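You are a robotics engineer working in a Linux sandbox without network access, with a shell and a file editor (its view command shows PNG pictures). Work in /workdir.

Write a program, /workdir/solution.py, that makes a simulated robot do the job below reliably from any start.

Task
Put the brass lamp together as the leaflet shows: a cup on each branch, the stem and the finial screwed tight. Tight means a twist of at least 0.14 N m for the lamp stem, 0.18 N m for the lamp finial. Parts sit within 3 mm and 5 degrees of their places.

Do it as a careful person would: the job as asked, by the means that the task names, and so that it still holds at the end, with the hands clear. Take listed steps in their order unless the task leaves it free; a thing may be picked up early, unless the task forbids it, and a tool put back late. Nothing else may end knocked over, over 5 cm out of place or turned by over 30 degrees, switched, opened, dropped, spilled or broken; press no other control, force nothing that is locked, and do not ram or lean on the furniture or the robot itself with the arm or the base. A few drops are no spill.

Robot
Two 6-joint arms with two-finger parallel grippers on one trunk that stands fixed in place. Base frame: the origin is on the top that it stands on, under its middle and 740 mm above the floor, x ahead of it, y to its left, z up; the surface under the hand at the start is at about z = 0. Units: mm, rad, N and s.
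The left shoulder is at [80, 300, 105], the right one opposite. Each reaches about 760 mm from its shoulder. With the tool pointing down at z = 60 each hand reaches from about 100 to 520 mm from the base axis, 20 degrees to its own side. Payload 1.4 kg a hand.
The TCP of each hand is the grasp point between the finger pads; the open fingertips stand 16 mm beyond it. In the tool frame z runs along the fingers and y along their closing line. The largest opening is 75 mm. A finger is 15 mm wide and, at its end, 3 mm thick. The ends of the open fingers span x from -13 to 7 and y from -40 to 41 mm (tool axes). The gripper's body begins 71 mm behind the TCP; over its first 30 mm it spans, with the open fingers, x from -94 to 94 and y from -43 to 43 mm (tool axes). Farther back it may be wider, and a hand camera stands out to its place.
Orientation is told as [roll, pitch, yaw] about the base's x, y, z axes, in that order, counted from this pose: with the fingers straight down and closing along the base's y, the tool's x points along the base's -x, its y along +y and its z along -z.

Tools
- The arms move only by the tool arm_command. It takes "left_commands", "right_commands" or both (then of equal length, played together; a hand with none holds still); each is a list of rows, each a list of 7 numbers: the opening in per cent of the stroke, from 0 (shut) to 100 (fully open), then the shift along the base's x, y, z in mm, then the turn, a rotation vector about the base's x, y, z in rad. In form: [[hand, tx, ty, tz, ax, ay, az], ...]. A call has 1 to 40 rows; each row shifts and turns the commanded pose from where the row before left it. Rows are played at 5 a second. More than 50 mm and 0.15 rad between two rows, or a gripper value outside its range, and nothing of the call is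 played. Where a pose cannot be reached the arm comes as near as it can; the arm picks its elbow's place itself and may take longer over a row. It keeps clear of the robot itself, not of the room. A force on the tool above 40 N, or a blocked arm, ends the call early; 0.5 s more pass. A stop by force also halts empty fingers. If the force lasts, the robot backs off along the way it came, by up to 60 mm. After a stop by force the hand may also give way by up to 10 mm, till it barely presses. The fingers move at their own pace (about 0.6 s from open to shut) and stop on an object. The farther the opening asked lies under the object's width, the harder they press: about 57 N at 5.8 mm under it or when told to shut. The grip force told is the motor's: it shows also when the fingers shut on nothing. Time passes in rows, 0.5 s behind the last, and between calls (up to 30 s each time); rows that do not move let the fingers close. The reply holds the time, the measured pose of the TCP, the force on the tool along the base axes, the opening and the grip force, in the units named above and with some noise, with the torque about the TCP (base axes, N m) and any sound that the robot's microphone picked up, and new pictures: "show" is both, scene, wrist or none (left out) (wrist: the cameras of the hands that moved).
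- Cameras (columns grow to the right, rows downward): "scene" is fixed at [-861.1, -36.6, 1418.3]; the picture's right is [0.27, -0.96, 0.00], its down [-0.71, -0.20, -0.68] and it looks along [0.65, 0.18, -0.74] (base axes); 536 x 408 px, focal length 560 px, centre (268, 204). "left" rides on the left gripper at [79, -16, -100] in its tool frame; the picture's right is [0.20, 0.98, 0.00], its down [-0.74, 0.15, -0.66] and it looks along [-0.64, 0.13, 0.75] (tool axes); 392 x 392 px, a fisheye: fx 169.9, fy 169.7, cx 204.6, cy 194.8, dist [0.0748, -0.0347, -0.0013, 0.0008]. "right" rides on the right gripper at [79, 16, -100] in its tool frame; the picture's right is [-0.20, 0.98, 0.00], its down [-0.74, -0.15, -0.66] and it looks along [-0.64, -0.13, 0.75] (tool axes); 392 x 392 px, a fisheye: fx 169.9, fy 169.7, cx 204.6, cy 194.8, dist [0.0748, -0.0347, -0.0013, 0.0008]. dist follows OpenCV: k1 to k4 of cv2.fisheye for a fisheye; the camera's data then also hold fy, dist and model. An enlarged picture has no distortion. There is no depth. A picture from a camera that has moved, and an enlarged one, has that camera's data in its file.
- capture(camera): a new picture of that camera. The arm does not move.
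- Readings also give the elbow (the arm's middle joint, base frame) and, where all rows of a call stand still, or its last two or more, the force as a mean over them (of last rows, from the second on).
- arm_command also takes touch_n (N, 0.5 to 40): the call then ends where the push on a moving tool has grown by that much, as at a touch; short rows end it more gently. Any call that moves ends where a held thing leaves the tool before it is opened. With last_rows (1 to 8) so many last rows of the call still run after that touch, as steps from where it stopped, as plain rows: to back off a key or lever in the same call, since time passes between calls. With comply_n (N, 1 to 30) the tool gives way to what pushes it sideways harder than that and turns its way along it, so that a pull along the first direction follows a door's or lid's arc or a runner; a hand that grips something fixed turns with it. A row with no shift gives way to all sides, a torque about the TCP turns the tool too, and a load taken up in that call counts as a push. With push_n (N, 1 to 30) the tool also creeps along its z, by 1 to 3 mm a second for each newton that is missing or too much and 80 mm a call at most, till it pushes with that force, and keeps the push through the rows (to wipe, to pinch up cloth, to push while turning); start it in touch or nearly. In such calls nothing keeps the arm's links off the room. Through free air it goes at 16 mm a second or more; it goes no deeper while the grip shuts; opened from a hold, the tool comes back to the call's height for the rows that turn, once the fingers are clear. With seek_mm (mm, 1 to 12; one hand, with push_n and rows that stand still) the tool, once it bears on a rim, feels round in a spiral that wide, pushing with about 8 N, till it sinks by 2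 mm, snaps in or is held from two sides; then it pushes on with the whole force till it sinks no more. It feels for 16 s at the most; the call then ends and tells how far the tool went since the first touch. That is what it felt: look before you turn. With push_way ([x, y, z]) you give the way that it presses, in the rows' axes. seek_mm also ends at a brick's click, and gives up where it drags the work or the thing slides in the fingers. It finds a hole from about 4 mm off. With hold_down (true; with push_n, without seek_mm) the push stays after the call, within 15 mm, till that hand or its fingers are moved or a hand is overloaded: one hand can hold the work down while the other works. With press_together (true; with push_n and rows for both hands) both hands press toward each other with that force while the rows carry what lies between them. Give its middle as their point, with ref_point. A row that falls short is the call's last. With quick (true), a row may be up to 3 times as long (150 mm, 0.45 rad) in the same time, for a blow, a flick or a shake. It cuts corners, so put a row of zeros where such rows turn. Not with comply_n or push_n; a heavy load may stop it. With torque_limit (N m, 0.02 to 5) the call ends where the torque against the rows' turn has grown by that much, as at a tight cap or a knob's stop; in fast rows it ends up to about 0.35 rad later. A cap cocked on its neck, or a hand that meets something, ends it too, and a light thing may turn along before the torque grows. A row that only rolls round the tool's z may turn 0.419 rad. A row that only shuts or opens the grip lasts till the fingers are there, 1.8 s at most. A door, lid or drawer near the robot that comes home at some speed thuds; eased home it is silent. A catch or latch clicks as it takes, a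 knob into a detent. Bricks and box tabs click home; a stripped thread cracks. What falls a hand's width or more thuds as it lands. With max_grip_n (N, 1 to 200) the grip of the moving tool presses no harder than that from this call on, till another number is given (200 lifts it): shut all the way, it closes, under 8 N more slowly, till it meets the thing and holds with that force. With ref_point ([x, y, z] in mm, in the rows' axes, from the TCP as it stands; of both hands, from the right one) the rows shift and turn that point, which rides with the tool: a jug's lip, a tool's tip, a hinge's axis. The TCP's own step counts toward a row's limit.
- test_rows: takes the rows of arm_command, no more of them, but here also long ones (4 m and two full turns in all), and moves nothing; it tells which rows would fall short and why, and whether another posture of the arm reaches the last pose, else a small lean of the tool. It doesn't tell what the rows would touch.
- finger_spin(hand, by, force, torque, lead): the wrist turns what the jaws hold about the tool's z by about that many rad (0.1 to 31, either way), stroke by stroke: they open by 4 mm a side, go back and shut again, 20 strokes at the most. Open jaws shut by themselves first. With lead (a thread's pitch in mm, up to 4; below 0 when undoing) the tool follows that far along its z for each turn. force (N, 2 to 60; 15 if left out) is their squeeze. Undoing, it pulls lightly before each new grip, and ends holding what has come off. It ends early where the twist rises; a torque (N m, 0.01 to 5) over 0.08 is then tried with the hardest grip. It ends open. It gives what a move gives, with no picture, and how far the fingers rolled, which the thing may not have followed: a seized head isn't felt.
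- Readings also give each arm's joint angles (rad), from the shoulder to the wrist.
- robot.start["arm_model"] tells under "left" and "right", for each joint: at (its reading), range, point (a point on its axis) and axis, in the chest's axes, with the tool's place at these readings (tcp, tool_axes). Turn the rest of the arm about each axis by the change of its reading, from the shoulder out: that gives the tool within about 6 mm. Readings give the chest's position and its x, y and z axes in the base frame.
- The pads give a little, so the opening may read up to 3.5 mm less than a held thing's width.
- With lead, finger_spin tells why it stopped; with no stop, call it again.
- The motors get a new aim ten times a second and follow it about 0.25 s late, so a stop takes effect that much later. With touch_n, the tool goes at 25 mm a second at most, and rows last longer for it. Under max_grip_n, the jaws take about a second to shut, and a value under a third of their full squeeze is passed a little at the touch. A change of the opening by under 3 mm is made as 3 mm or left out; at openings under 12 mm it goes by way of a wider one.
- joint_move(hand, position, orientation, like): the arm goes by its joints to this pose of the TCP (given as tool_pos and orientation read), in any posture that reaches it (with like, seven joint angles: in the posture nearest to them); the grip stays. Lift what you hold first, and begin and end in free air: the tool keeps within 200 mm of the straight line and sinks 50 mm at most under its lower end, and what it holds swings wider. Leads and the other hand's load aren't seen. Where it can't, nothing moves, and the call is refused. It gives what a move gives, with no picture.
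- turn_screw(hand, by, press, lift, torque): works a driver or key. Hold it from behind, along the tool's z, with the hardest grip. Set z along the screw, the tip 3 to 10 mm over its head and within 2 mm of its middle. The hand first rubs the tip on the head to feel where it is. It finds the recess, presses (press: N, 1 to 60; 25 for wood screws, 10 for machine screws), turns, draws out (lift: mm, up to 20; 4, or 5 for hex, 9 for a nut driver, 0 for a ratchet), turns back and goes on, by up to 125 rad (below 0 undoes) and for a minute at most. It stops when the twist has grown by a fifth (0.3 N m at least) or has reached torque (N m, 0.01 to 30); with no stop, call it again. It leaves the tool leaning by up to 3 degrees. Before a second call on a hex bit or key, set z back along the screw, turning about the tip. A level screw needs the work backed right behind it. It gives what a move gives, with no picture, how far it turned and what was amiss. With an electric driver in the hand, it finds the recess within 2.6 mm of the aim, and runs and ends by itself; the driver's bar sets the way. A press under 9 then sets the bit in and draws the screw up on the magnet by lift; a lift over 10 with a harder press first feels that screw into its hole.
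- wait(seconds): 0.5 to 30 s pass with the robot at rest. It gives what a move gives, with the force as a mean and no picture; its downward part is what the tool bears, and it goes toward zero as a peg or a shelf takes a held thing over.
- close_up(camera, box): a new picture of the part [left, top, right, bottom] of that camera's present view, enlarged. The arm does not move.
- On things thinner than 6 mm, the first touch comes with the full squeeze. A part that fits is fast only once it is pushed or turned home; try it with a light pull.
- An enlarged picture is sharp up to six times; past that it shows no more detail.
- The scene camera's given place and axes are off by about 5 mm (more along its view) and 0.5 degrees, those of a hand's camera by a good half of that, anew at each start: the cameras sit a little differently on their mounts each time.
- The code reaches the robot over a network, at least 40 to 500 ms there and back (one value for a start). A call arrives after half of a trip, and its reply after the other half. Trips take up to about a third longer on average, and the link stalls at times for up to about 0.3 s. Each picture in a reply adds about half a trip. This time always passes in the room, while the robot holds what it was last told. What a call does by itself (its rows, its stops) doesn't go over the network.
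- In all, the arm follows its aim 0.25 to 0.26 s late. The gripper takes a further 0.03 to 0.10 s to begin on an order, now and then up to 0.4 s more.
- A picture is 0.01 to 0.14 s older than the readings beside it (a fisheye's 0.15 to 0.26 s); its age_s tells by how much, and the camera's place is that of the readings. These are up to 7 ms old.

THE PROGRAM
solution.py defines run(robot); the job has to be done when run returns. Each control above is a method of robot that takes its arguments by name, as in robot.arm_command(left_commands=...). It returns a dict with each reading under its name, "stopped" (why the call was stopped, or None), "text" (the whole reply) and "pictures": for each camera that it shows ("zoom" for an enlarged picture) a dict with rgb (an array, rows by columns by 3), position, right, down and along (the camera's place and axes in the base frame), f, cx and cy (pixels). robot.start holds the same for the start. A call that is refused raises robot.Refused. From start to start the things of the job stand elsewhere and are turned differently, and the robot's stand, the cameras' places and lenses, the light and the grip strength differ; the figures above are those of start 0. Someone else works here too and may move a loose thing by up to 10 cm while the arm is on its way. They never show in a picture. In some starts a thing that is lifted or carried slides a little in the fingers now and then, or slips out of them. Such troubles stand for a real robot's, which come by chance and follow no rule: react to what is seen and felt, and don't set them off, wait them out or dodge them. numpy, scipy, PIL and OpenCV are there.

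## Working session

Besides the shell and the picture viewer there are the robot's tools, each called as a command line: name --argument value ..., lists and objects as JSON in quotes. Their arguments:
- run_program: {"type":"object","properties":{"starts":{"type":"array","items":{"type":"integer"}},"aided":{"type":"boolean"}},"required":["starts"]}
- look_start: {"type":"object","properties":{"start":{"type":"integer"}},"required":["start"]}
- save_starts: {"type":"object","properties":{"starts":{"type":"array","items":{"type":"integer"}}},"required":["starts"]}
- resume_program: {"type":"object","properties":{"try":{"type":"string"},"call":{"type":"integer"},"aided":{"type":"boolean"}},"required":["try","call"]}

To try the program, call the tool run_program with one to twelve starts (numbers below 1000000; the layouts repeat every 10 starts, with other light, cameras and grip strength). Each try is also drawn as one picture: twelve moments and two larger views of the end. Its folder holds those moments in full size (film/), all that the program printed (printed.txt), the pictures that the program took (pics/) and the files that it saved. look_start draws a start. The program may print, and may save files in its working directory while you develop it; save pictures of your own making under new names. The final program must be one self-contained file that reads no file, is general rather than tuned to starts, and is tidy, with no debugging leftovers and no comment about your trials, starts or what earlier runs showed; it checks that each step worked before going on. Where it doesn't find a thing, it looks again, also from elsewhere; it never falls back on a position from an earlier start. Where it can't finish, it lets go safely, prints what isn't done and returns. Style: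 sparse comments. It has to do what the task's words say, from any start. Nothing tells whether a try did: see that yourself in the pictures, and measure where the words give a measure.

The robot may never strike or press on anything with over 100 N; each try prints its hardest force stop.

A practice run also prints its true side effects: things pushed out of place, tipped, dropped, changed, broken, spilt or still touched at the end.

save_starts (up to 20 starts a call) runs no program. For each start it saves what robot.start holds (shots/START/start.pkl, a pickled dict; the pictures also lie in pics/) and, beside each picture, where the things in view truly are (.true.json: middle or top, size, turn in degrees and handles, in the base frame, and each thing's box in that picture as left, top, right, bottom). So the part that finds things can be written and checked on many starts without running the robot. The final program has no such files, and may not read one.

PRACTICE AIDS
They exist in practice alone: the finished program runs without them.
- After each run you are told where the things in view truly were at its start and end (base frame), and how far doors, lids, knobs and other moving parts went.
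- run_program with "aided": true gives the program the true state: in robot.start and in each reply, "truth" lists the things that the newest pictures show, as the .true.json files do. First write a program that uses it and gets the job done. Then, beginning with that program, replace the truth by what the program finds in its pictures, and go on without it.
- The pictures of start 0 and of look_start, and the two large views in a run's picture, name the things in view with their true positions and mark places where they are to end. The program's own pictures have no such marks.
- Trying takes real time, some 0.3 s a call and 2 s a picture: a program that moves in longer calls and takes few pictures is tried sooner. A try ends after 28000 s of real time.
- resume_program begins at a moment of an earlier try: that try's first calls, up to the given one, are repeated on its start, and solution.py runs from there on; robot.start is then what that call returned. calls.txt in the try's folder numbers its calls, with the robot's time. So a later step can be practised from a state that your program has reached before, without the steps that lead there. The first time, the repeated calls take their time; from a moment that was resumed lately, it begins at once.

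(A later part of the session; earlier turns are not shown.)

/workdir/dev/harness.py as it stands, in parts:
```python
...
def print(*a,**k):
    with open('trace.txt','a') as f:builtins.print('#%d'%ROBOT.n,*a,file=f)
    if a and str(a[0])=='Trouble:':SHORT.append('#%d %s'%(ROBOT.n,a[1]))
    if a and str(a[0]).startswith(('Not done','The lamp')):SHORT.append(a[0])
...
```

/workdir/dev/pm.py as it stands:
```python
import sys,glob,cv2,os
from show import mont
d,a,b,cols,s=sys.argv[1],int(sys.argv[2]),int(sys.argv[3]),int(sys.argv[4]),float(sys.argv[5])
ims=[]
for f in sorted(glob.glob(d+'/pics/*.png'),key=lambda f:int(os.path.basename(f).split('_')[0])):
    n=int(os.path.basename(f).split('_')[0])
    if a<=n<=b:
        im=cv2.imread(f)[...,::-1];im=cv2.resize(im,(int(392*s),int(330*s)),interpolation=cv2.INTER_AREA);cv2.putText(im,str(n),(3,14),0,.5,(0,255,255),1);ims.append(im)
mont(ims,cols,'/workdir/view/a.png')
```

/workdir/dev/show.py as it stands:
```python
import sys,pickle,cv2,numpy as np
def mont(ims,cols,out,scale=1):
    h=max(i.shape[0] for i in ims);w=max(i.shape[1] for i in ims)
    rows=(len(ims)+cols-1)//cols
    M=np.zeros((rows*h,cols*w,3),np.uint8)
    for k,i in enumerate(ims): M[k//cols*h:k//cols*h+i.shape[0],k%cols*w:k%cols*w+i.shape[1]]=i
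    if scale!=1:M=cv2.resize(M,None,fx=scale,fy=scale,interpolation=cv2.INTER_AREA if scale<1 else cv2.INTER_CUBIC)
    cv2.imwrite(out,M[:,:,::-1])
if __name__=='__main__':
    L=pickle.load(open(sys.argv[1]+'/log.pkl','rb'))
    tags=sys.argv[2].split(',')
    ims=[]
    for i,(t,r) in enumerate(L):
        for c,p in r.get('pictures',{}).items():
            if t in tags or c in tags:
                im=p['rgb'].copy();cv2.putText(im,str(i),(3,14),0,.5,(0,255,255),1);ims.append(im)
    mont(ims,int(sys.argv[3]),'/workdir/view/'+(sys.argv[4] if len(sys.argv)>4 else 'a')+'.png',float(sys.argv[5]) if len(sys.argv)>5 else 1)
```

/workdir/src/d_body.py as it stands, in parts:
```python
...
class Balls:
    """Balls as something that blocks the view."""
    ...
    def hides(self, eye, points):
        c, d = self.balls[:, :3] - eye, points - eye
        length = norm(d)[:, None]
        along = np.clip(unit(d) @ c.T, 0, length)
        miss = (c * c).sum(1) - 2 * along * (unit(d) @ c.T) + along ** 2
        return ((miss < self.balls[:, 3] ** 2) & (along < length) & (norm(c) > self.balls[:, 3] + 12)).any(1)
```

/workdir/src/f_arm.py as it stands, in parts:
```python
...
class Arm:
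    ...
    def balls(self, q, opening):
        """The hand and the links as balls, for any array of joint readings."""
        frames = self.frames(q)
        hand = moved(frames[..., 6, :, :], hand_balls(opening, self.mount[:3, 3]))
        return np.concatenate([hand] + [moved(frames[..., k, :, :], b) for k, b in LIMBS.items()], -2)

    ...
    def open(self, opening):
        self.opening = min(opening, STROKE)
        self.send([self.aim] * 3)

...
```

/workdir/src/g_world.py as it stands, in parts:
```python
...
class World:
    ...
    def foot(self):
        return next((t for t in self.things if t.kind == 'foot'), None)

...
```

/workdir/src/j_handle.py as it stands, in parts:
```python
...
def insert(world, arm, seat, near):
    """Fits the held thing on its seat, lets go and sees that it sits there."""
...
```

run_program --starts '[170,171,172,173,174,175,176,177,178,179]' --aided true

```text
start 170: the program ran to its end; ended at 1387 s after 1219 calls; force stops 0; side effects: none; picture: runs/048_start170/film.png
truly, at the start (base frame, mm): lamp foot middle [308.0, 136.0, 60.0], turned -49.0 degrees; lamp branch middle [548.0, 587.0, 21.0], turned 178.0 degrees; oil cup middle [133.0, 213.0, 16.0], turned 168.0 degrees; lamp branch middle [466.0, 520.0, 21.0], turned 7.0 degrees; oil cup middle [82.0, 129.0, 16.0], turned 149.0 degrees; lamp branch middle [743.0, 301.0, 21.0], turned -32.0 degrees; oil cup middle [1.0, 158.0, 16.0], turned 125.0 degrees; lamp branch middle [493.0, 162.0, 21.0], turned 145.0 degrees; oil cup middle [268.0, 323.0, 16.0], turned 103.0 degrees; lamp branch middle [406.0, 261.0, 21.0], turned -14.0 degrees; oil cup middle [216.0, 4.0, 16.0], turned 156.0 degrees; drip dish middle [253.0, -74.0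, 5.0], turned -59.0 degrees; ball spacer middle [619.0, 288.0, 11.0], turned -93.0 degrees; oil bowl middle [100.0, -123.0, 11.0], turned 107.0 degrees; lamp stem middle [326.0, -46.0, 15.0], turned -147.0 degrees; lamp finial middle [668.0, 524.0, 13.0], turned -32.0 degrees
truly, at the end (base frame, mm): lamp foot middle [306.0, 137.0, 60.0], turned -51.0 degrees; lamp branch middle [302.0, 207.0, 112.0], turned 93.0 degrees; oil cup middle [202.0, 164.0, 138.0], turned 140.0 degrees; lamp branch middle [268.0, 77.0, 112.0], turned -123.0 degrees; oil cup middle [406.0, 176.0, 138.0], turned 180.0 degrees; lamp branch middle [351.0, 82.0, 112.0], turned -51.0 degrees; oil cup middle [300.0, 244.0, 138.0], turned -83.0 degrees; lamp branch middle [238.0, 155.0, 112.0], turned 165.0 degrees; oil cup middle [248.0, 46.0, 138.0], turned 34.0 degrees; lamp branch middle [371.0, 162.0, 112.0], turned 21.0 degrees; oil cup middle [374.0, 54.0, 138.0], turned 104.0 degrees; drip dish middle [305.0, 137.0, 189.0], turned -33.0 degrees; ball spacer middle [305.0, 137.0, 205.0], turned -130.0 degrees; oil bowl middle [305.0, 136.0, 227.0], turned 162.0 degrees; lamp stem middle [306.0, 137.0, 179.0], turned -144.0 degrees; lamp finial middle [306.0, 137.0, 267.0], turned -9.0 degrees
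calls 1219 time 1387 real 1811 cpu 115; #416 stopped in row 5 (left hand): the held thing left the tool; the commanded pose is now the measured one; #651 the stem is not where it was; The lamp is assembled.

start 171: the program ran to its end; ended at 1647 s after 1281 calls; force stops 0; side effects: none; picture: runs/048_start171/film.png
truly, at the start (base frame, mm): lamp foot middle [394.0, 198.0, 60.0], turned 35.0 degrees; lamp branch middle [422.0, 603.0, 21.0], turned 58.0 degrees; oil cup middle [-80.0, 120.0, 16.0], turned -152.0 degrees; lamp branch middle [532.0, 228.0, 21.0], turned 132.0 degrees; oil cup middle [207.0, 312.0, 16.0], turned 102.0 degrees; lamp branch middle [293.0, 430.0, 21.0], turned -180.0 degrees; oil cup middle [84.0, -128.0, 16.0], turned 40.0 degrees; lamp branch middle [497.0, 686.0, 21.0], turned -22.0 degrees; oil cup middle [223.0, 172.0, 16.0], turned 141.0 degrees; lamp branch middle [690.0, 283.0, 21.0], turned -50.0 degrees; oil cup middle [76.0, 159.0, 16.0], turned 65.0 degrees; drip dish middle [146.0, 224.0, 5.0], turned -121.0 degrees; ball spacer middle [351.0, 328.0, 11.0], turned -4.0 degrees; oil bowl middle [255.0, -11.0, 11.0], turned -112.0 degrees; lamp stem middle [431.0, 76.0, 14.0], turned 42.0 degrees; lamp finial middle [674.0, 535.0, 13.0], turned -148.0 degrees
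truly, at the end (base frame, mm): lamp foot middle [395.0, 198.0, 60.0], turned 35.0 degrees; lamp branch middle [452.0, 238.0, 112.0], turned 35.0 degrees; oil cup middle [364.0, 300.0, 138.0], turned -26.0 degrees; lamp branch middle [324.0, 199.0, 112.0], turned 179.0 degrees; oil cup middle [287.0, 200.0, 138.0], turned 30.0 degrees; lamp branch middle [375.0, 265.0, 112.0], turned 107.0 degrees; oil cup middle [481.0, 133.0, 138.0], turned 113.0 degrees; lamp branch middle [372.0, 131.0, 112.0], turned -109.0 degrees; oil cup middle [483.0, 260.0, 138.0], turned 124.0 degrees; lamp branch middle [451.0, 155.0, 112.0], turned -37.0 degrees; oil cup middle [360.0, 97.0, 138.0], turned 40.0 degrees; drip dish middle [395.0, 198.0, 189.0], turned -106.0 degrees; ball spacer middle [395.0, 197.0, 205.0], turned -17.0 degrees; oil bowl middle [395.0, 198.0, 227.0], turned -70.0 degrees; lamp stem middle [395.0, 198.0, 179.0], turned 132.0 degrees; lamp finial middle [395.0, 198.0, 267.0], turned 72.0 degrees
calls 1281 time 1647 real 2004 cpu 125; #548 stopped in row 5 (left hand): the held thing left the tool; the commanded pose is now the measured one; #918 stopped in row 12 (left hand): the held thing left the tool; the commanded pose is now the measured one; The lamp is assembled.

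start 172: the program ran to its end; ended at 1493 s after 1137 calls; force stops 0; side effects: none; picture: runs/048_start172/film.png
truly, at the start (base frame, mm): lamp foot middle [389.0, 156.0, 60.0], turned -137.0 degrees; lamp branch middle [796.0, 356.0, 21.0], turned 41.0 degrees; oil cup middle [230.0, 98.0, 16.0], turned 23.0 degrees; lamp branch middle [333.0, 360.0, 21.0], turned 20.0 degrees; oil cup middle [179.0, 227.0, 16.0], turned -7.0 degrees; lamp branch middle [576.0, 158.0, 21.0], turned 150.0 degrees; oil cup middle [181.0, -152.0, 16.0], turned -161.0 degrees; lamp branch middle [663.0, 507.0, 21.0], turned -67.0 degrees; oil cup middle [432.0, 15.0, 16.0], turned 38.0 degrees; lamp branch middle [446.0, 287.0, 21.0], turned 113.0 degrees; oil cup middle [286.0, 257.0, 16.0], turned 97.0 degrees; drip dish middle [295.0, -29.0, 5.0], turned 180.0 degrees; ball spacer middle [406.0, 488.0, 11.0], turned -175.0 degrees; oil bowl middle [266.0, -239.0, 11.0], turned 81.0 degrees; lamp stem middle [690.0, 349.0, 14.0], turned -113.0 degrees; lamp finial middle [806.0, 266.0, 13.0], turned -18.0 degrees
truly, at the end (base frame, mm): lamp foot middle [390.0, 156.0, 60.0], turned -138.0 degrees; lamp branch middle [460.0, 163.0, 112.0], turned 6.0 degrees; oil cup middle [497.0, 167.0, 138.0], turned 46.0 degrees; lamp branch middle [404.0, 225.0, 112.0], turned 78.0 degrees; oil cup middle [311.0, 83.0, 138.0], turned -64.0 degrees; lamp branch middle [329.0, 191.0, 112.0], turned 150.0 degrees; oil cup middle [411.0, 261.0, 138.0], turned -94.0 degrees; lamp branch middle [418.0, 92.0, 112.0], turned -66.0 degrees; oil cup middle [297.0, 209.0, 138.0], turned 38.0 degrees; lamp branch middle [338.0, 109.0, 112.0], turned -138.0 degrees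; oil cup middle [434.0, 58.0, 138.0], turned 125.0 degrees; drip dish middle [390.0, 156.0, 189.0], turned -152.0 degrees; ball spacer middle [390.0, 155.0, 205.0], turned 114.0 degrees; oil bowl middle [390.0, 156.0, 227.0], turned 132.0 degrees; lamp stem middle [390.0, 156.0, 179.0], turned 147.0 degrees; lamp finial middle [390.0, 156.0, 267.0], turned -22.0 degrees
calls 1137 time 1493 real 1803 cpu 105; The lamp is assembled.

start 173: the program ran to its end; ended at 1264 s after 1003 calls; force stops 0; side effects: none; picture: runs/048_start173/film.png
truly, at the start (base frame, mm): lamp foot middle [437.0, 208.0, 60.0], turned 131.0 degrees; lamp branch middle [435.0, 518.0, 21.0], turned -107.0 degrees; oil cup middle [127.0, 80.0, 16.0], turned -47.0 degrees; lamp branch middle [772.0, 394.0, 21.0], turned 146.0 degrees; oil cup middle [429.0, 6.0, 16.0], turned 128.0 degrees; lamp branch middle [740.0, 250.0, 21.0], turned 91.0 degrees; oil cup middle [30.0, 126.0, 16.0], turned 13.0 degrees; lamp branch middle [332.0, 267.0, 21.0], turned -144.0 degrees; oil cup middle [183.0, 136.0, 16.0], turned 63.0 degrees; lamp branch middle [595.0, 280.0, 9.0], turned -167.0 degrees; oil cup middle [239.0, 94.0, 16.0], turned -44.0 degrees; drip dish middle [127.0, -117.0, 5.0], turned -103.0 degrees; ball spacer middle [386.0, 370.0, 11.0], turned -149.0 degrees; oil bowl middle [258.0, -171.0, 11.0], turned 148.0 degrees; lamp stem middle [337.0, 135.0, 14.0], turned -45.0 degrees; lamp finial middle [586.0, 121.0, 13.0], turned -58.0 degrees
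truly, at the end (base frame, mm): lamp foot middle [437.0, 208.0, 60.0], turned 131.0 degrees; lamp branch middle [391.0, 261.0, 112.0], turned 131.0 degrees; oil cup middle [339.0, 166.0, 138.0], turned -3.0 degrees; lamp branch middle [506.0, 192.0, 112.0], turned -13.0 degrees; oil cup middle [542.0, 184.0, 138.0], turned 153.0 degrees; lamp branch middle [473.0, 269.0, 112.0], turned 59.0 degrees; oil cup middle [447.0, 102.0, 138.0], turned 53.0 degrees; lamp branch middle [444.0, 138.0, 112.0], turned -85.0 degrees; oil cup middle [366.0, 289.0, 138.0], turned 97.0 degrees; lamp branch middle [373.0, 180.0, 112.0], turned -157.0 degrees; oil cup middle [493.0, 301.0, 138.0], turned 3.0 degrees; drip dish middle [437.0, 209.0, 189.0], turned -40.0 degrees; ball spacer middle [437.0, 208.0, 205.0], turned -179.0 degrees; oil bowl middle [437.0, 208.0, 227.0], turned -154.0 degrees; lamp stem middle [437.0, 208.0, 179.0], turned 152.0 degrees; lamp finial middle [437.0, 208.0, 267.0], turned -39.0 degrees
calls 1003 time 1262 real 1602 cpu 80; The lamp is assembled.

start 174: the program ran to its end; ended at 1501 s after 1088 calls; force stops 0; side effects: none; picture: runs/048_start174/film.png
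truly, at the start (base frame, mm): lamp foot middle [410.0, 156.0, 60.0], turned -135.0 degrees; lamp branch middle [761.0, 364.0, 21.0], turned 141.0 degrees; oil cup middle [268.0, 168.0, 16.0], turned -120.0 degrees; lamp branch middle [662.0, 557.0, 21.0], turned 123.0 degrees; oil cup middle [200.0, -144.0, 16.0], turned -149.0 degrees; lamp branch middle [519.0, 485.0, 21.0], turned -35.0 degrees; oil cup middle [207.0, 235.0, 16.0], turned -72.0 degrees; lamp branch middle [564.0, 154.0, 21.0], turned -42.0 degrees; oil cup middle [490.0, 37.0, 16.0], turned -65.0 degrees; lamp branch middle [252.0, 334.0, 21.0], turned -14.0 degrees; oil cup middle [251.0, -1.0, 16.0], turned 158.0 degrees; drip dish middle [338.0, 256.0, 5.0], turned -28.0 degrees; ball spacer middle [420.0, 487.0, 11.0], turned 59.0 degrees; oil bowl middle [321.0, -226.0, 11.0], turned 125.0 degrees; lamp stem middle [482.0, 243.0, 16.0], turned 113.0 degrees; lamp finial middle [663.0, 269.0, 13.0], turned 142.0 degrees
truly, at the end (base frame, mm): lamp foot middle [410.0, 156.0, 60.0], turned -135.0 degrees; lamp branch middle [442.0, 93.0, 112.0], turned -63.0 degrees; oil cup middle [516.0, 172.0, 138.0], turned -163.0 degrees; lamp branch middle [422.0, 225.0, 112.0], turned 81.0 degrees; oil cup middle [429.0, 261.0, 138.0], turned -76.0 degrees; lamp branch middle [479.0, 166.0, 112.0], turned 9.0 degrees; oil cup middle [315.0, 205.0, 138.0], turned -98.0 degrees; lamp branch middle [359.0, 106.0, 112.0], turned -135.0 degrees; oil cup middle [333.0, 81.0, 138.0], turned 125.0 degrees; lamp branch middle [347.0, 188.0, 112.0], turned 153.0 degrees; oil cup middle [459.0, 60.0, 138.0], turned 179.0 degrees; drip dish middle [410.0, 155.0, 189.0], turned 37.0 degrees; ball spacer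 middle [410.0, 155.0, 205.0], turned 18.0 degrees; oil bowl middle [410.0, 155.0, 227.0], turned 159.0 degrees; lamp stem middle [410.0, 156.0, 179.0], turned -170.0 degrees; lamp finial middle [410.0, 156.0, 267.0], turned 57.0 degrees
calls 1088 time 1498 real 1873 cpu 107; The lamp is assembled.

start 175: the program ran to its end; ended at 1265 s after 1036 calls; force stops 0; side effects: none; picture: runs/048_start175/film.png
truly, at the start (base frame, mm): lamp foot middle [382.0, 190.0, 60.0], turned -138.0 degrees; lamp branch middle [703.0, 477.0, 21.0], turned -128.0 degrees; oil cup middle [486.0, 56.0, 16.0], turned -71.0 degrees; lamp branch middle [320.0, 344.0, 21.0], turned -33.0 degrees; oil cup middle [295.0, 3.0, 16.0], turned 52.0 degrees; lamp branch middle [494.0, 243.0, 21.0], turned -40.0 degrees; oil cup middle [110.0, 133.0, 16.0], turned 123.0 degrees; lamp branch middle [530.0, 455.0, 34.0], turned -109.0 degrees; oil cup middle [249.0, 269.0, 16.0], turned 35.0 degrees; lamp branch middle [620.0, 373.0, 21.0], turned -134.0 degrees; oil cup middle [122.0, -66.0, 16.0], turned 128.0 degrees; drip dish middle [250.0, 142.0, 5.0], turned -140.0 degrees; ball spacer middle [557.0, 130.0, 11.0], turned -76.0 degrees; oil bowl middle [177.0, 35.0, 11.0], turned 36.0 degrees; lamp stem middle [419.0, 493.0, 14.0], turned 5.0 degrees; lamp finial middle [800.0, 355.0, 13.0], turned -137.0 degrees
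truly, at the end (base frame, mm): lamp foot middle [382.0, 190.0, 60.0], turned -138.0 degrees; lamp branch middle [330.0, 143.0, 112.0], turned -138.0 degrees; oil cup middle [303.0, 118.0, 138.0], turned -91.0 degrees; lamp branch middle [396.0, 259.0, 112.0], turned 78.0 degrees; oil cup middle [403.0, 296.0, 138.0], turned 99.0 degrees; lamp branch middle [452.0, 198.0, 112.0], turned 6.0 degrees; oil cup middle [289.0, 244.0, 138.0], turned 155.0 degrees; lamp branch middle [411.0, 126.0, 112.0], turned -66.0 degrees; oil cup middle [489.0, 201.0, 138.0], turned 66.0 degrees; lamp branch middle [321.0, 226.0, 112.0], turned 150.0 degrees; oil cup middle [427.0, 92.0, 138.0], turned -175.0 degrees; drip dish middle [382.0, 191.0, 189.0], turned -148.0 degrees; ball spacer middle [383.0, 190.0, 205.0], turned -120.0 degrees; oil bowl middle [383.0, 190.0, 227.0], turned 79.0 degrees; lamp stem middle [382.0, 190.0, 179.0], turned 170.0 degrees; lamp finial middle [382.0, 190.0, 267.0], turned 14.0 degrees
calls 1036 time 1264 real 1552 cpu 89; #192 the branch has moved; The lamp is assembled.

start 176: the program ran to its end; ended at 2602 s after 2597 calls; force stops 0; side effects: none; picture: runs/048_start176/film.png
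truly, at the start (base frame, mm): lamp foot middle [330.0, 50.0, 60.0], turned -90.0 degrees; lamp branch middle [240.0, 342.0, 29.0], turned 172.0 degrees; oil cup middle [144.0, -121.0, 16.0], turned -124.0 degrees; lamp branch middle [137.0, 202.0, 21.0], turned -143.0 degrees; oil cup middle [169.0, 40.0, 16.0], turned 6.0 degrees; lamp branch middle [447.0, 286.0, 21.0], turned 63.0 degrees; oil cup middle [428.0, -344.0, 16.0], turned 90.0 degrees; lamp branch middle [231.0, 150.0, 21.0], turned 90.0 degrees; oil cup middle [369.0, -140.0, 16.0], turned -160.0 degrees; lamp branch middle [484.0, 5.0, 21.0], turned 133.0 degrees; oil cup middle [306.0, -223.0, 16.0], turned -156.0 degrees; drip dish middle [463.0, 93.0, 5.0], turned -134.0 degrees; ball spacer middle [473.0, 411.0, 11.0], turned 76.0 degrees; oil bowl middle [537.0, -231.0, 11.0], turned -99.0 degrees; lamp stem middle [304.0, 486.0, 14.0], turned 135.0 degrees; lamp finial middle [455.0, 179.0, 13.0], turned 93.0 degrees
truly, at the end (base frame, mm): lamp foot middle [330.0, 50.0, 60.0], turned -90.0 degrees; lamp branch middle [240.0, 342.0, 29.0], turned 172.0 degrees; oil cup middle [144.0, -121.0, 16.0], turned -124.0 degrees; lamp branch middle [137.0, 202.0, 21.0], turned -143.0 degrees; oil cup middle [169.0, 40.0, 16.0], turned 6.0 degrees; lamp branch middle [447.0, 286.0, 21.0], turned 63.0 degrees; oil cup middle [428.0, -344.0, 16.0], turned 90.0 degrees; lamp branch middle [231.0, 150.0, 21.0], turned 90.0 degrees; oil cup middle [369.0, -140.0, 16.0], turned -160.0 degrees; lamp branch middle [484.0, 5.0, 21.0], turned 133.0 degrees; oil cup middle [306.0, -223.0, 16.0], turned -156.0 degrees; drip dish middle [463.0, 93.0, 5.0], turned -134.0 degrees; ball spacer middle [473.0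, 411.0, 11.0], turned 76.0 degrees; oil bowl middle [537.0, -231.0, 11.0], turned -99.0 degrees; lamp stem middle [304.0, 486.0, 14.0], turned 135.0 degrees; lamp finial middle [455.0, 179.0, 13.0], turned 93.0 degrees
calls 2597 time 2589 real 3044 cpu 833; Not done: 5 x branch not fitted, 5 x cup not fitted, 1 x stem not fitted, 1 x dish not fitted, 1 x spacer not fitted, 1 x bowl not fitted, 1 x finial not fitted.

start 177: the program ran to its end; ended at 1421 s after 1127 calls; force stops 0; side effects: none; picture: runs/048_start177/film.png
truly, at the start (base frame, mm): lamp foot middle [339.0, 156.0, 60.0], turned -135.0 degrees; oil cup middle [297.0, 270.0, 16.0], turned -46.0 degrees; lamp branch middle [306.0, 468.0, 21.0], turned 16.0 degrees; oil cup middle [109.0, -62.0, 16.0], turned -65.0 degrees; lamp branch middle [707.0, 249.0, 21.0], turned -53.0 degrees; oil cup middle [124.0, 173.0, 16.0], turned 162.0 degrees; lamp branch middle [210.0, 234.0, 21.0], turned 98.0 degrees; oil cup middle [397.0, 1.0, 16.0], turned -178.0 degrees; lamp branch middle [563.0, 190.0, 21.0], turned 98.0 degrees; oil cup middle [154.0, 20.0, 16.0], turned -54.0 degrees; drip dish middle [288.0, -65.0, 5.0], turned 128.0 degrees; ball spacer middle [479.0, 132.0, 11.0], turned -94.0 degrees; oil bowl middle [308.0, -226.0, 11.0], turned 46.0 degrees; lamp stem middle [586.0, 306.0, 14.0], turned 11.0 degrees; lamp finial middle [445.0, 217.0, 13.0], turned 102.0 degrees; branch holder middle [488.0, 389.0, 13.0], turned -135.0 degrees
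truly, at the end (base frame, mm): lamp foot middle [339.0, 156.0, 60.0], turned -135.0 degrees; lamp branch middle [277.0, 188.0, 112.0], turned 153.0 degrees; oil cup middle [388.0, 60.0, 138.0], turned -84.0 degrees; lamp branch middle [409.0, 166.0, 112.0], turned 9.0 degrees; oil cup middle [244.0, 205.0, 138.0], turned -11.0 degrees; lamp branch middle [371.0, 93.0, 112.0], turned -63.0 degrees; oil cup middle [357.0, 262.0, 138.0], turned -84.0 degrees; lamp branch middle [351.0, 225.0, 112.0], turned 81.0 degrees; oil cup middle [262.0, 80.0, 138.0], turned -160.0 degrees; lamp branch middle [289.0, 106.0, 112.0], turned -135.0 degrees; oil cup middle [446.0, 172.0, 138.0], turned 1.0 degrees; drip dish middle [339.0, 156.0, 189.0], turned 160.0 degrees; ball spacer middle [340.0, 156.0, 205.0], turned -16.0 degrees; oil bowl middle [340.0, 156.0, 227.0], turned 78.0 degrees; lamp stem middle [339.0, 156.0, 179.0], turned -179.0 degrees; lamp finial middle [339.0, 156.0, 267.0], turned 35.0 degrees
calls 1127 time 1421 real 1841 cpu 102; #439 stopped in row 6 (left hand): the held thing left the tool; the commanded pose is now the measured one; The lamp is assembled.

start 178: the program ran to its end; ended at 1274 s after 1055 calls; force stops 0; side effects: none; picture: runs/048_start178/film.png
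truly, at the start (base frame, mm): lamp foot middle [344.0, 216.0, 60.0], turned 137.0 degrees; lamp branch middle [652.0, 345.0, 21.0], turned 66.0 degrees; oil cup middle [192.0, 261.0, 16.0], turned -113.0 degrees; lamp branch middle [373.0, 353.0, 21.0], turned 132.0 degrees; oil cup middle [-34.0, 148.0, 16.0], turned -26.0 degrees; lamp branch middle [449.0, 302.0, 21.0], turned 39.0 degrees; oil cup middle [140.0, -12.0, 16.0], turned 55.0 degrees; lamp branch middle [615.0, 607.0, 21.0], turned -64.0 degrees; oil cup middle [162.0, 131.0, 16.0], turned 170.0 degrees; lamp branch middle [180.0, 377.0, 21.0], turned 114.0 degrees; oil cup middle [197.0, -104.0, 16.0], turned -78.0 degrees; drip dish middle [518.0, 270.0, 5.0], turned 71.0 degrees; ball spacer middle [281.0, 307.0, 11.0], turned -102.0 degrees; oil bowl middle [276.0, 57.0, 11.0], turned 51.0 degrees; lamp stem middle [386.0, 38.0, 14.0], turned -122.0 degrees; lamp finial middle [274.0, 435.0, 13.0], turned -2.0 degrees
truly, at the end (base frame, mm): lamp foot middle [344.0, 160.0, 60.0], turned 140.0 degrees; lamp branch middle [370.0, 225.0, 112.0], turned 68.0 degrees; oil cup middle [385.0, 259.0, 138.0], turned -81.0 degrees; lamp branch middle [283.0, 123.0, 112.0], turned -148.0 degrees; oil cup middle [252.0, 104.0, 138.0], turned 16.0 degrees; lamp branch middle [414.0, 154.0, 112.0], turned -4.0 degrees; oil cup middle [451.0, 151.0, 138.0], turned 114.0 degrees; lamp branch middle [360.0, 92.0, 112.0], turned -76.0 degrees; oil cup middle [262.0, 230.0, 138.0], turned -173.0 degrees; lamp branch middle [290.0, 206.0, 112.0], turned 140.0 degrees; oil cup middle [369.0, 56.0, 138.0], turned -53.0 degrees; drip dish middle [344.0, 160.0, 189.0], turned 46.0 degrees; ball spacer middle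 [344.0, 160.0, 205.0], turned -155.0 degrees; oil bowl middle [344.0, 160.0, 227.0], turned 171.0 degrees; lamp stem middle [344.0, 160.0, 179.0], turned 73.0 degrees; lamp finial middle [344.0, 160.0, 267.0], turned 24.0 degrees
calls 1055 time 1272 real 1655 cpu 96; #483 stopped in row 5 (left hand): the held thing left the tool; the commanded pose is now the measured one; The lamp is assembled.

start 179: the program ran to its end; ended at 1495 s after 1112 calls; force stops 0; side effects: none; picture: runs/048_start179/film.png
truly, at the start (base frame, mm): lamp foot middle [365.0, 209.0, 60.0], turned 38.0 degrees; lamp branch middle [599.0, 278.0, 21.0], turned 52.0 degrees; oil cup middle [398.0, 79.0, 16.0], turned -53.0 degrees; lamp branch middle [648.0, 492.0, 21.0], turned 140.0 degrees; oil cup middle [22.0, -115.0, 16.0], turned 21.0 degrees; lamp branch middle [306.0, 396.0, 21.0], turned -46.0 degrees; lamp branch middle [212.0, 341.0, 21.0], turned -41.0 degrees; oil cup middle [219.0, -12.0, 16.0], turned 123.0 degrees; lamp branch middle [713.0, 387.0, 21.0], turned 32.0 degrees; oil cup middle [-11.0, 129.0, 16.0], turned -47.0 degrees; drip dish middle [530.0, 165.0, 5.0], turned 82.0 degrees; ball spacer middle [340.0, 12.0, 11.0], turned 65.0 degrees; oil bowl middle [295.0, -229.0, 11.0], turned -124.0 degrees; lamp stem middle [214.0, 208.0, 14.0], turned 144.0 degrees; lamp finial middle [624.0, 208.0, 13.0], turned 129.0 degrees; branch holder middle [488.0, 389.0, 13.0], turned -135.0 degrees
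truly, at the end (base frame, mm): lamp foot middle [365.0, 209.0, 60.0], turned 38.0 degrees; lamp branch middle [420.0, 253.0, 112.0], turned 38.0 degrees; oil cup middle [328.0, 310.0, 138.0], turned -153.0 degrees; lamp branch middle [340.0, 275.0, 112.0], turned 110.0 degrees; oil cup middle [335.0, 106.0, 138.0], turned 30.0 degrees; lamp branch middle [294.0, 206.0, 112.0], turned -178.0 degrees; oil cup middle [257.0, 205.0, 138.0], turned 62.0 degrees; lamp branch middle [345.0, 142.0, 112.0], turned -106.0 degrees; oil cup middle [453.0, 149.0, 138.0], turned 149.0 degrees; lamp branch middle [423.0, 170.0, 112.0], turned -34.0 degrees; oil cup middle [449.0, 276.0, 138.0], turned 132.0 degrees; drip dish middle [365.0, 209.0, 189.0], turned 143.0 degrees; ball spacer middle [365.0, 209.0, 205.0], turned 89.0 degrees; oil bowl middle [365.0, 209.0, 227.0], turned -88.0 degrees; lamp stem middle [365.0, 209.0, 179.0], turned 171.0 degrees; lamp finial middle [365.0, 209.0, 267.0], turned 1.0 degrees
calls 1112 time 1492 real 1769 cpu 104; #355 the cup is not where it was; #405 left hand out of reach, approached as far as the arm can; The lamp is assembled.
```

```bash
cd /workdir; head -60 runs/048_start176/trace.txt | cut -c1-170; grep -c . runs/048_start176/trace.txt; grep -c "foot" runs/048_start176/trace.txt; cd dev && python pm.py /workdir/runs/048_start176 0 45 8 .5
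```

```text
#0 can left [-130. -168.] 0.0
#2 can left [189. 163.] 0.25
#2 can right [ 697. -492.] 0.7
#4 can right [ 581. -481.] 0.38
#5 leaflet [558.5  83.5  -1.2] 0.35514346148286546
#7  [0] identify 329.0 495.0 8.0 stem1 0.99(q0.70 s0.95)
#7  [1] scene sees stem q0.70 n334 s0.4  [ 3.8 -2.7  1.2] [0.2 0.  0.1]
#9  [2] identify 263.0 351.0 28.0 branch0 1.03(q0.73 s0.99)
#9  [3] scene sees branch q0.72 n348 s1.7  [-0.1  2.6  7. ] [-0.4  0.5  0.2]
#10  [4] identify 181.0 235.0 19.0 cup2 0.29(q0.29 s0.29) spacer1 0.26(q0.31 s0.37) spacer1 0.25(q0.30 s0.36)
#13  [5] identify 495.0 415.0 6.0 spacer0 1.02(q0.74 s0.94) spacer1 0.41(q0.34 s0.80) spacer1 0.41(q0.34 s0.80)
#13  [6] scene sees spacer q0.74 n88 s0.7  [ 0.4  0.6 -4.1] [-0.1  0.  -0. ]
#15  [7] identify 293.0 330.0 7.0 rack0 0.73(q0.51 s0.71) rack0 0.35(q0.23 s0.67) rack0 0.18(q0.12 s0.57)
#15  [8] scene sees rack q0.52 n410 s1.6  [ 6.7 -2.7 -0.2] [-0.6  0.1 -0.5]
#16  [9] identify 345.0 47.0 63.0 foot0 0.64(q0.69 s0.75) foot0 0.64(q0.68 s0.75) foot0 0.50(q0.57 s0.74)
#16  [10] scene sees foot q0.69 n325 s0.8  [-1.  -0.   3.8] [ 0.1 -0.1 -0.1]
#17  [11] identify 380.0 -146.0 22.0 cup0 1.10(q0.77 s1.08) cup2 0.49(q0.35 s1.02) cup2 0.45(q0.33 s1.01)
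#17  [12] scene sees cup q0.77 n253 s1.3  [-0.9 -0.9  6.2] [ 0.1 -0.1  0. ]
#18  [13] identify 487.0 101.0 -3.0 dish0 0.99(q0.67 s1.05) dish1 0.82(q0.66 s1.07) cup2 0.31(q0.26 s0.82)
#18  [14] scene sees dish q0.67 n360 s1.4  [ 0.7  0.9 -7.2] [-0. -0. -0.]
#19  [15] identify 184.0 41.0 17.0 cup0 0.61(q0.67 s0.43) spacer1 0.35(q0.43 s0.48) spacer1 0.35(q0.43 s0.48)
#20  [16] identify 192.0 232.0 8.0 cup2 0.34(q0.34 s0.27) cup2 0.32(q0.32 s0.27) spacer1 0.27(q0.32 s0.39)
#21  [17] identify 156.0 -123.0 21.0 cup0 0.85(q0.74 s0.67) spacer0 0.48(q0.36 s0.78) spacer0 0.43(q0.32 s0.78)
#21  [18] scene sees cup q0.75 n124 s1.1  [-0.5 -1.1  5.1] [ 0.2  0.1 -0. ]
#22  [19] identify 316.0 -228.0 22.0 cup0 1.11(q0.79 s1.09) cup2 0.47(q0.33 s1.03) cup2 0.45(q0.33 s0.98)
#22  [20] scene sees cup q0.79 n251 s1.2  [-0.6 -0.6  5.9] [ 0.1 -0.1  0. ]
#23  [21] identify
#27  [22] identify 550.0 -234.0 12.0 bowl0 1.05(q0.71 s1.16) bowl1 0.87(q0.67 s1.16)
#27  [23] scene sees bowl q0.71 n458 s0.2  [-0.2 -0.1  0.9] [ 0.1 -0.   0. ]
#29  [24] identify 437.0 -348.0 21.0 cup0 1.10(q0.77 s1.12) cup2 0.47(q0.33 s1.02) cup2 0.46(q0.32 s1.02)
#29  [25] scene sees cup q0.77 n249 s1.1  [-0.7 -0.5  5.3] [ 0.1 -0.1  0. ]
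#33  [26] scene sees foot q0.70 n334 s0.7  [-1.5 -0.   1.4] [ 0.  -0.  -0.1]
#34  [27] left sees foot q0.67 n849 s2.5  [-38.7   4.2   4.7] [-2.9  4.1  1.7]
#37  [28] scene sees foot q0.70 n335 s0.3  [-1.2 -0.   1.1] [ 0. -0. -0.]
#38  [29] left sees foot q0.70 n969 s1.2  [4.3 1.4 2.5] [-0.1  0.1  0.2]
#41  [30] scene sees foot q0.70 n328 s0.4  [-1.3 -0.   1.1] [ 0.  0. -0.]
#42  [31] left sees foot q0.72 n922 s1.2  [ 0.7  0.9 -0.5] [0.1 0.3 0. ]
#45  [32] scene sees foot q0.67 n325 s0.3  [-1.  -0.   0.8] [-0. -0. -0.]
#46  [33] left sees foot q0.61 n681 s1.3  [0.2 0.7 2. ] [-0.2  0.2 -0.2]
#49  [34] scene sees foot q0.66 n329 s0.2  [-0.9 -0.   0.8] [-0. -0. -0.]
#50  [35] left sees foot q0.69 n918 s1.4  [0.5 0.7 0.1] [0.1 0.2 0.1]
#53  [36] scene sees foot q0.67 n332 s0.3  [-1.  -0.   0.8] [-0. -0. -0.]
#54  [37] left sees foot q0.70 n928 s1.3  [-0.5  1.4 -1.1] [ 0.3 -0.   0.2]
#57  [38] scene sees foot q0.68 n334 s0.3  [-1.2 -0.   1. ] [ 0. -0.  0.]
#58  [39] left sees foot q0.64 n912 s1.7  [-0.2  1.1 -2.2] [ 0.1 -0.2  0.1]
#61  [40] scene sees foot q0.67 n321 s0.4  [-1.2 -0.   1.1] [ 0. -0. -0.]
#62  [41] left sees foot q0.63 n861 s1.2  [ 0.6 -0.2  0.2] [-0.2  0.1  0.1]
#65  [42] scene sees foot q0.66 n329 s0.2  [-1.  -0.   0.9] [ 0. -0. -0.]
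#66  [43] left sees foot q0.70 n771 s2.1  [-1.8  0.7 -0.6] [ 0.1  0.1 -0.2]
#69  [44] scene sees foot q0.68 n331 s0.3  [-0.8 -0.   0.7] [ 0.  0. -0.]
#70  [45] left sees foot q0.70 n906 s0.5  [ 0.3  0.2 -0.2] [ 0.  -0.1 -0. ]
#70 calibrated left 10 [-0.02 -0.16  0.3   2.5  -0.07 -2.42  0.    0.07 -0.06  0.44  0.41  0.  ] [12.86  1.09 -0.6 ] [ 1.29  0.15  0.07  0.31 -0.35 -0.02]
#73  [46] identify 233.0 192.0 12.0 spacer1p 0.44(q0.53 s0.59) spacer1p 0.41(q0.49 s0.58) spacer1p 0.35(q0.41 s0.60)
#74  [47] identify
#77  [48] identify 169.0 236.0 18.0 cup2 0.31(q0.29 s0.33) cup2 0.30(q0.30 s0.33) cup2p 0.24(q0.32 s0.33)
#81  [49] identify 173.0 42.0 16.0 cup0 0.48(q0.68 s0.42) spacer0p 0.37(q0.78 s0.40) spacer0 0.32(q0.65 s0.40)
#82  [50] identify 177.0 235.0 8.0 cup2 0.38(q0.35 s0.34) cup2 0.30(q0.29 s0.34) spacer1 0.28(q0.31 s0.44)
#83  [51] identify
#91  [52] identify 234.0 151.0 20.0 branch0 0.90(q0.74 s0.55) finial0p 0.23(q0.30 s0.54) finial0 0.21(q0.19 s0.54)
#91  [53] left sees branch q0.74 n310 s0.7  [ 0.1 -0.  -0.6] [ 0.1 -0.   0. ]
1739
23
```

View /workdir/view/a.png

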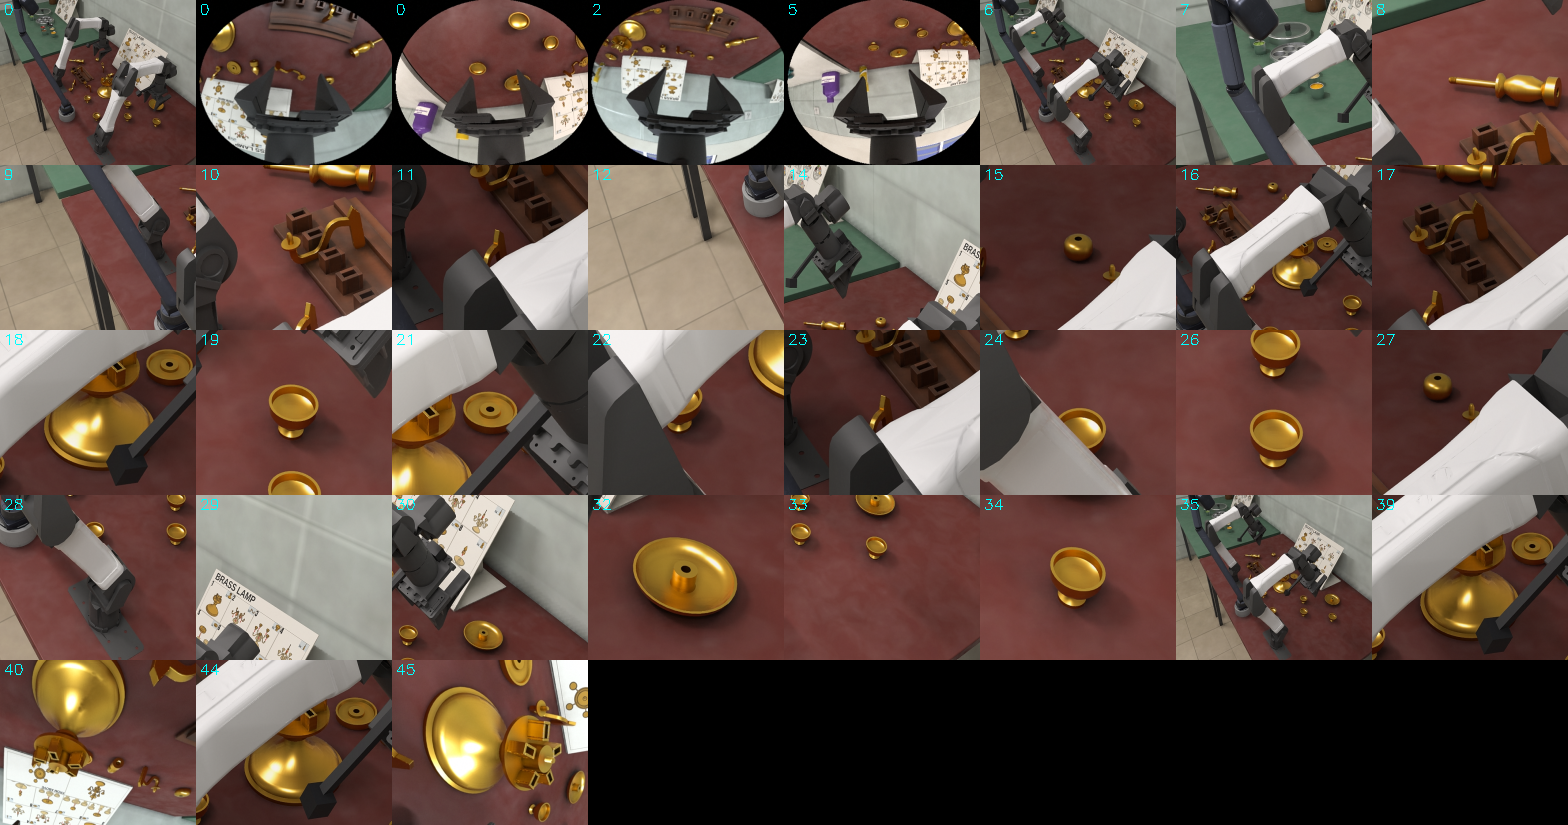

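```bash
cd /workdir && sed -n 61,112p runs/048_start176/trace.txt | cut -c1-190; grep -n "foot" runs/048_start176/trace.txt | tail -3 | cut -c1-400; grep -n "checkpoint\|doubt" runs/048_start176/trace.txt | head
```

```text
#92  [54] identify 490.0 16.0 18.0 spacer1 0.50(q0.48 s0.36) spacer1 0.49(q0.48 s0.34) finial1 0.25(q0.17 s0.30)
#93  [55] identify 173.0 43.0 18.0 cup0 1.06(q0.78 s0.94) cup2 0.41(q0.31 s0.89) cup2 0.40(q0.31 s0.89)
#93  [56] left sees cup q0.77 n243 s1.8  [-0.1 -0.1  1.7] [-0.   0.1 -0. ]
#97  [57] identify 498.0 12.0 12.0 finial1 0.40(q0.28 s0.40) spacer1 0.40(q0.39 s0.49) spacer1 0.40(q0.39 s0.49)
#98  [58] identify 522.0 -12.0 12.0 spacer0p 0.39(q0.41 s0.28) spacer0 0.27(q0.25 s0.28) spacer0 0.26(q0.24 s0.28)
#101  [59] identify 169.0 235.0 18.0 cup2 0.31(q0.30 s0.31) cup2 0.25(q0.26 s0.31) finial1 0.23(q0.19 s0.32)
#105  [60] identify 170.0 238.0 16.0 cup2 0.30(q0.28 s0.32) spacer1 0.26(q0.30 s0.35) spacer1 0.26(q0.30 s0.35)
#106  [61] identify
#114  [62] identify 491.0 5.0 17.0 branch0 0.95(q0.70 s0.82)
#114  [63] left sees branch q0.70 n322 s2.0  [ 1.   0.3 -2.6] [-0.1  0.2  0.1]
#121  [64] identify 460.0 182.0 13.0 finial1 0.95(q0.67 s0.94) finial1 0.89(q0.67 s0.74) finial1 0.25(q0.16 s0.72)
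#121  [65] left sees finial q0.67 n203 s1.4  [-0.6 -0.1 -0.2] [-0.  -0.5 -0. ]
#122  [66] identify 452.0 290.0 20.0 branch0 0.66(q0.55 s0.37) branch0 0.66(q0.55 s0.37) branch0p 0.57(q0.55 s0.37)
#122  [67] left sees branch q0.59 n276 s1.0  [-0.2  0.  -0.8] [0.1 0.2 0. ]
#126  [68] identify 141.0 204.0 20.0 branch0 0.92(q0.72 s0.64)
#126  [69] left sees branch q0.72 n328 s1.5  [ 0.2  0.1 -1.3] [-0.2  0.1  0. ]
#127 doubt branch [141. 203.  21.] 0.31650485436893205
#128  [70] scene sees branch q0.17 n315 s1.2 BAD [-0.6  0.3 -0.3] [ 0.5 -0.  -3.7]
#131  [71] identify 169.0 236.0 18.0 cup2 0.31(q0.30 s0.32) finial1 0.22(q0.18 s0.33) finial1 0.22(q0.18 s0.32)
#131  [72] identify 162.0 230.0 16.0 branch83p 0.19(q0.25 s0.39) branch83p 0.18(q0.25 s0.39) branch74p 0.16(q0.22 s0.43)
#135  [73] identify 169.0 236.0 18.0 cup2 0.30(q0.29 s0.31) finial1 0.23(q0.19 s0.33) finial1 0.22(q0.18 s0.33)
#135  [74] identify 163.0 225.0 25.0 branch74p 0.16(q0.22 s0.41) branch92p 0.16(q0.22 s0.46) branch3p 0.15(q0.24 s0.34)
#139 --- checkpoint 139 t=158 cpu=36
#139 truth: foot [ 4.  2. -0.] t0.64 branch [ 9. 13. -8.] t1.03p cup [ 4.  3. -0.] t0.85 MISS branch[137. 202.  21.] cup [3. 3. 0.] t1.06 branch [5. 3. 0.] t0.66 cup [ 4.  2. -0.] t1.10 bran
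#140 --- checkpoint 140 t=158 cpu=36
#140 truth: branch [ 9. 13. -8.] t1.03p MISS branch[137. 202.  21.] branch [5. 3. 0.] t0.66 branch [6. 0. 0.] t0.95 finial [ 5.  4. -0.] t0.95
#142  [75] identify 141.0 204.0 20.0 branch0 0.92(q0.72 s0.66)
#142  [76] left sees branch q0.72 n328 s1.1  [ 0.2  0.1 -0.7] [-0.2  0.1 -0. ]
#143 doubt branch [141. 203.  21.] 0.29545454545454547
#144  [77] scene sees branch q0.25 n296 s0.5 BAD [-2.9 -2.1 -2.7] [-0.   0.   0.3]
#147  [78] identify 174.0 228.0 14.0 cup2 0.37(q0.36 s0.32) cup2 0.36(q0.35 s0.32) finial1 0.21(q0.17 s0.32)
#147  [79] identify 165.0 229.0 22.0 branch74p 0.18(q0.23 s0.42) branch29p 0.16(q0.24 s0.37) branch74p 0.15(q0.21 s0.42)
#151  [80] identify 177.0 235.0 9.0 cup2 0.38(q0.36 s0.32) cup2 0.30(q0.30 s0.32) cup2p 0.24(q0.33 s0.32)
#151  [81] identify 135.0 191.0 36.0 branch3p 0.17(q0.25 s0.35) branch3p 0.16(q0.24 s0.35) branch74p 0.12(q0.20 s0.41)
#155 --- checkpoint 155 t=158 cpu=42
#155 truth: branch [ 9. 13. -8.] t1.03p MISS branch[137. 202.  21.] branch [5. 3. 0.] t0.66 branch [6. 0. 0.] t0.95 finial [ 5.  3. -0.] t0.95
#157  [82] identify 141.0 204.0 21.0 branch0 0.91(q0.72 s0.64)
#157  [83] left sees branch q0.72 n328 s0.8  [ 0.1  0.1 -0.5] [-0.2  0.  -0. ]
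#158 doubt branch [141. 203.  21.] 0.2937956204379562
#159  [84] scene sees branch q0.25 n298 s0.6 BAD [-3.7 -2.8 -3.5] [0.  0.  0.2]
#162  [85] identify 175.0 229.0 14.0 cup2 0.37(q0.35 s0.32) cup2 0.36(q0.35 s0.32) spacer1 0.23(q0.28 s0.42)
#162  [86] identify 165.0 228.0 23.0 branch74p 0.17(q0.22 s0.42) branch3p 0.15(q0.24 s0.35) branch92p 0.15(q0.24 s0.46)
#166  [87] identify 177.0 236.0 8.0 cup2 0.37(q0.36 s0.32) cup2 0.31(q0.32 s0.32) cup2p 0.29(q0.38 s0.32)
#166  [88] identify 156.0 222.0 32.0 branch92p 0.21(q0.25 s0.47) branch92p 0.19(q0.24 s0.47) branch74p 0.17(q0.23 s0.43)
#170 --- checkpoint 170 t=158 cpu=47
#170 truth: branch [ 9. 13. -8.] t1.03p MISS branch[137. 202.  21.] branch [5. 3. 0.] t0.66 branch [6. 0. 0.] t0.95 finial [ 5.  3. -0.] t0.95
#172  [89] identify 141.0 204.0 20.0 branch0 0.91(q0.72 s0.66)
#172  [90] left sees branch q0.72 n328 s0.9  [ 0.1  0.1 -0.6] [-0.2  0.  -0. ]
#173 doubt branch [141. 203.  21.] 0.2975206611570248
#174  [91] scene sees branch q0.17 n317 s1.2 BAD [-0.4  0.  -0.1] [ 0.5 -0.  -3.6]
#177  [92] identify 168.0 235.0 18.0 cup2 0.30(q0.29 s0.32) spacer1p 0.23(q0.35 s0.42) finial1 0.23(q0.18 s0.33)
#177  [93] identify 160.0 220.0 30.0 branch92p 0.19(q0.23 s0.46) branch92p 0.17(q0.23 s0.46) branch3p 0.15(q0.23 s0.35)
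50:#69  [44] scene sees foot q0.68 n331 s0.3  [-0.8 -0.   0.7] [ 0.  0. -0.]
51:#70  [45] left sees foot q0.70 n906 s0.5  [ 0.3  0.2 -0.2] [ 0.  -0.1 -0. ]
84:#139 truth: foot [ 4.  2. -0.] t0.64 branch [ 9. 13. -8.] t1.03p cup [ 4.  3. -0.] t0.85 MISS branch[137. 202.  21.] cup [3. 3. 0.] t1.06 branch [5. 3. 0.] t0.66 cup [ 4.  2. -0.] t1.10 branch [3. 2. 0.] t0.90 cup [ 4.  2. -0.] t1.10 branch [6. 0. 0.] t0.95 cup [ 3.  2. -0.] t1.11 dish [ 4.  2. -0.] t0.99 spacer [ 4.  2. -0.] t1.02 bowl [4. 2. 0.] t1.05 stem [4. 2. 0.] t0.99 finial [ 5.  4. -0.
77:#127 doubt branch [141. 203.  21.] 0.31650485436893205
83:#139 --- checkpoint 139 t=158 cpu=36
85:#140 --- checkpoint 140 t=158 cpu=36
89:#143 doubt branch [141. 203.  21.] 0.29545454545454547
95:#155 --- checkpoint 155 t=158 cpu=42
99:#158 doubt branch [141. 203.  21.] 0.2937956204379562
105:#170 --- checkpoint 170 t=158 cpu=47
109:#173 doubt branch [141. 203.  21.] 0.2975206611570248
115:#185 --- checkpoint 185 t=158 cpu=52
119:#188 doubt branch [141. 203.  21.] 0.2956841138659321
```

```bash
cd /workdir && cat > /tmp/h.py <<'E'
import sys;sys.path.insert(0,'/workdir/dev')
import harness as H
from harness import *
import glob,__main__
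for n in range(170,180):
    f=sorted(glob.glob('/workdir/runs/048_start%d/ck*.pkl'%n),key=lambda s:int(s.split('ck')[-1][:-4]))[0]
    w=pickle.load(open(f,'rb'));a=w.arms['right']
    sights=w.focus+w.rng.normal(size=(600,3))*[70,70,40]
    b=a.balls(np.r_[0,FOLDED[0]],75);b2=a.balls(a.q,75);l=w.arms['left']
    builtins.print(n,w.camera.T[:3,3].round(),'hides folded %.2f now %.2f'%(Balls(b).hides(w.camera.T[:3,3],sights).mean(),Balls(b2).hides(w.camera.T[:3,3],sights).mean()),a.q.round(2),'low',(b[:2*len(FINGER)+len(PALM)+9,2]-b[:2*len(FINGER)+len(PALM)+9,3]).min().round(),'foot trust %.2f'%w.foot.trust)
E
cd /tmp && python /tmp/h.py; cd /workdir; for d in runs/0*_start{66,106,116,126,146}; do [ -f $d/trace.txt ] && echo $d $(grep -m2 "identify.*foot0" $d/trace.txt | cut -c1-75); done 2>/dev/null
```

```text
170 [-838.  -94. 1435.] hides folded 0.00 now 0.00 [ 0.01 -0.5   1.75  1.3   1.57 -0.  ] low 229.0 foot trust 0.77
171 [ 831. 1263.  920.] hides folded 0.00 now 0.00 [ 0.77 -0.75  1.9   1.45  1.58  0.01] low 229.0 foot trust 1.02
172 [-524.  -73. 1259.] hides folded 0.00 now 0.00 [-0.   -0.5   1.75  1.3   1.57  0.  ] low 229.0 foot trust 0.88
173 [ 842. 1279.  834.] hides folded 0.00 now 0.00 [ 0.   -0.5   1.75  1.3   1.57 -0.  ] low 229.0 foot trust 1.02
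174 [-235.  154. 1051.] hides folded 0.00 now 0.00 [ 0.21 -0.5   1.75  1.3   1.57 -0.  ] low 229.0 foot trust 0.99
175 [ 509. 2153. 1285.] hides folded 0.00 now 0.00 [ 0.22 -0.5   1.75  1.3   1.56 -0.01] low 229.0 foot trust 1.03
176 [-309. -885.  937.] hides folded 0.56 now 0.56 [ 0.01 -0.5   1.75  1.3   1.57 -0.  ] low 229.0 foot trust 0.64
177 [-532.  163.  797.] hides folded 0.00 now 0.00 [ 0.   -0.5   1.74  1.3   1.57  0.  ] low 229.0 foot trust 1.00
178 [ 437. 1096.  861.] hides folded 0.00 now 0.00 [ 0.2  -0.5   1.75  1.3   1.57 -0.  ] low 229.0 foot trust 0.90
179 [ 384. 1107. 1130.] hides folded 0.00 now 0.00 [ 0.   -0.5   1.75  1.3   1.57 -0.  ] low 229.0 foot trust 1.03
runs/036_start66 #18 [8] identify 327.0 49.0 64.0 foot0 0.91(q0.66 s0.85) foot0 0.91(q0.66
runs/039_start106 #12 [2] identify 333.0 38.0 65.0 foot0 0.85(q0.64 s0.69) foot0 0.85(q0.64
runs/040_start116 #17 [12] identify 329.0 35.0 69.0 foot0 1.00(q0.69 s1.02) foot0 1.00(q0.69
runs/042_start126 #23 [15] identify 329.0 39.0 72.0 foot0 0.98(q0.70 s0.94) foot0 0.98(q0.70
```

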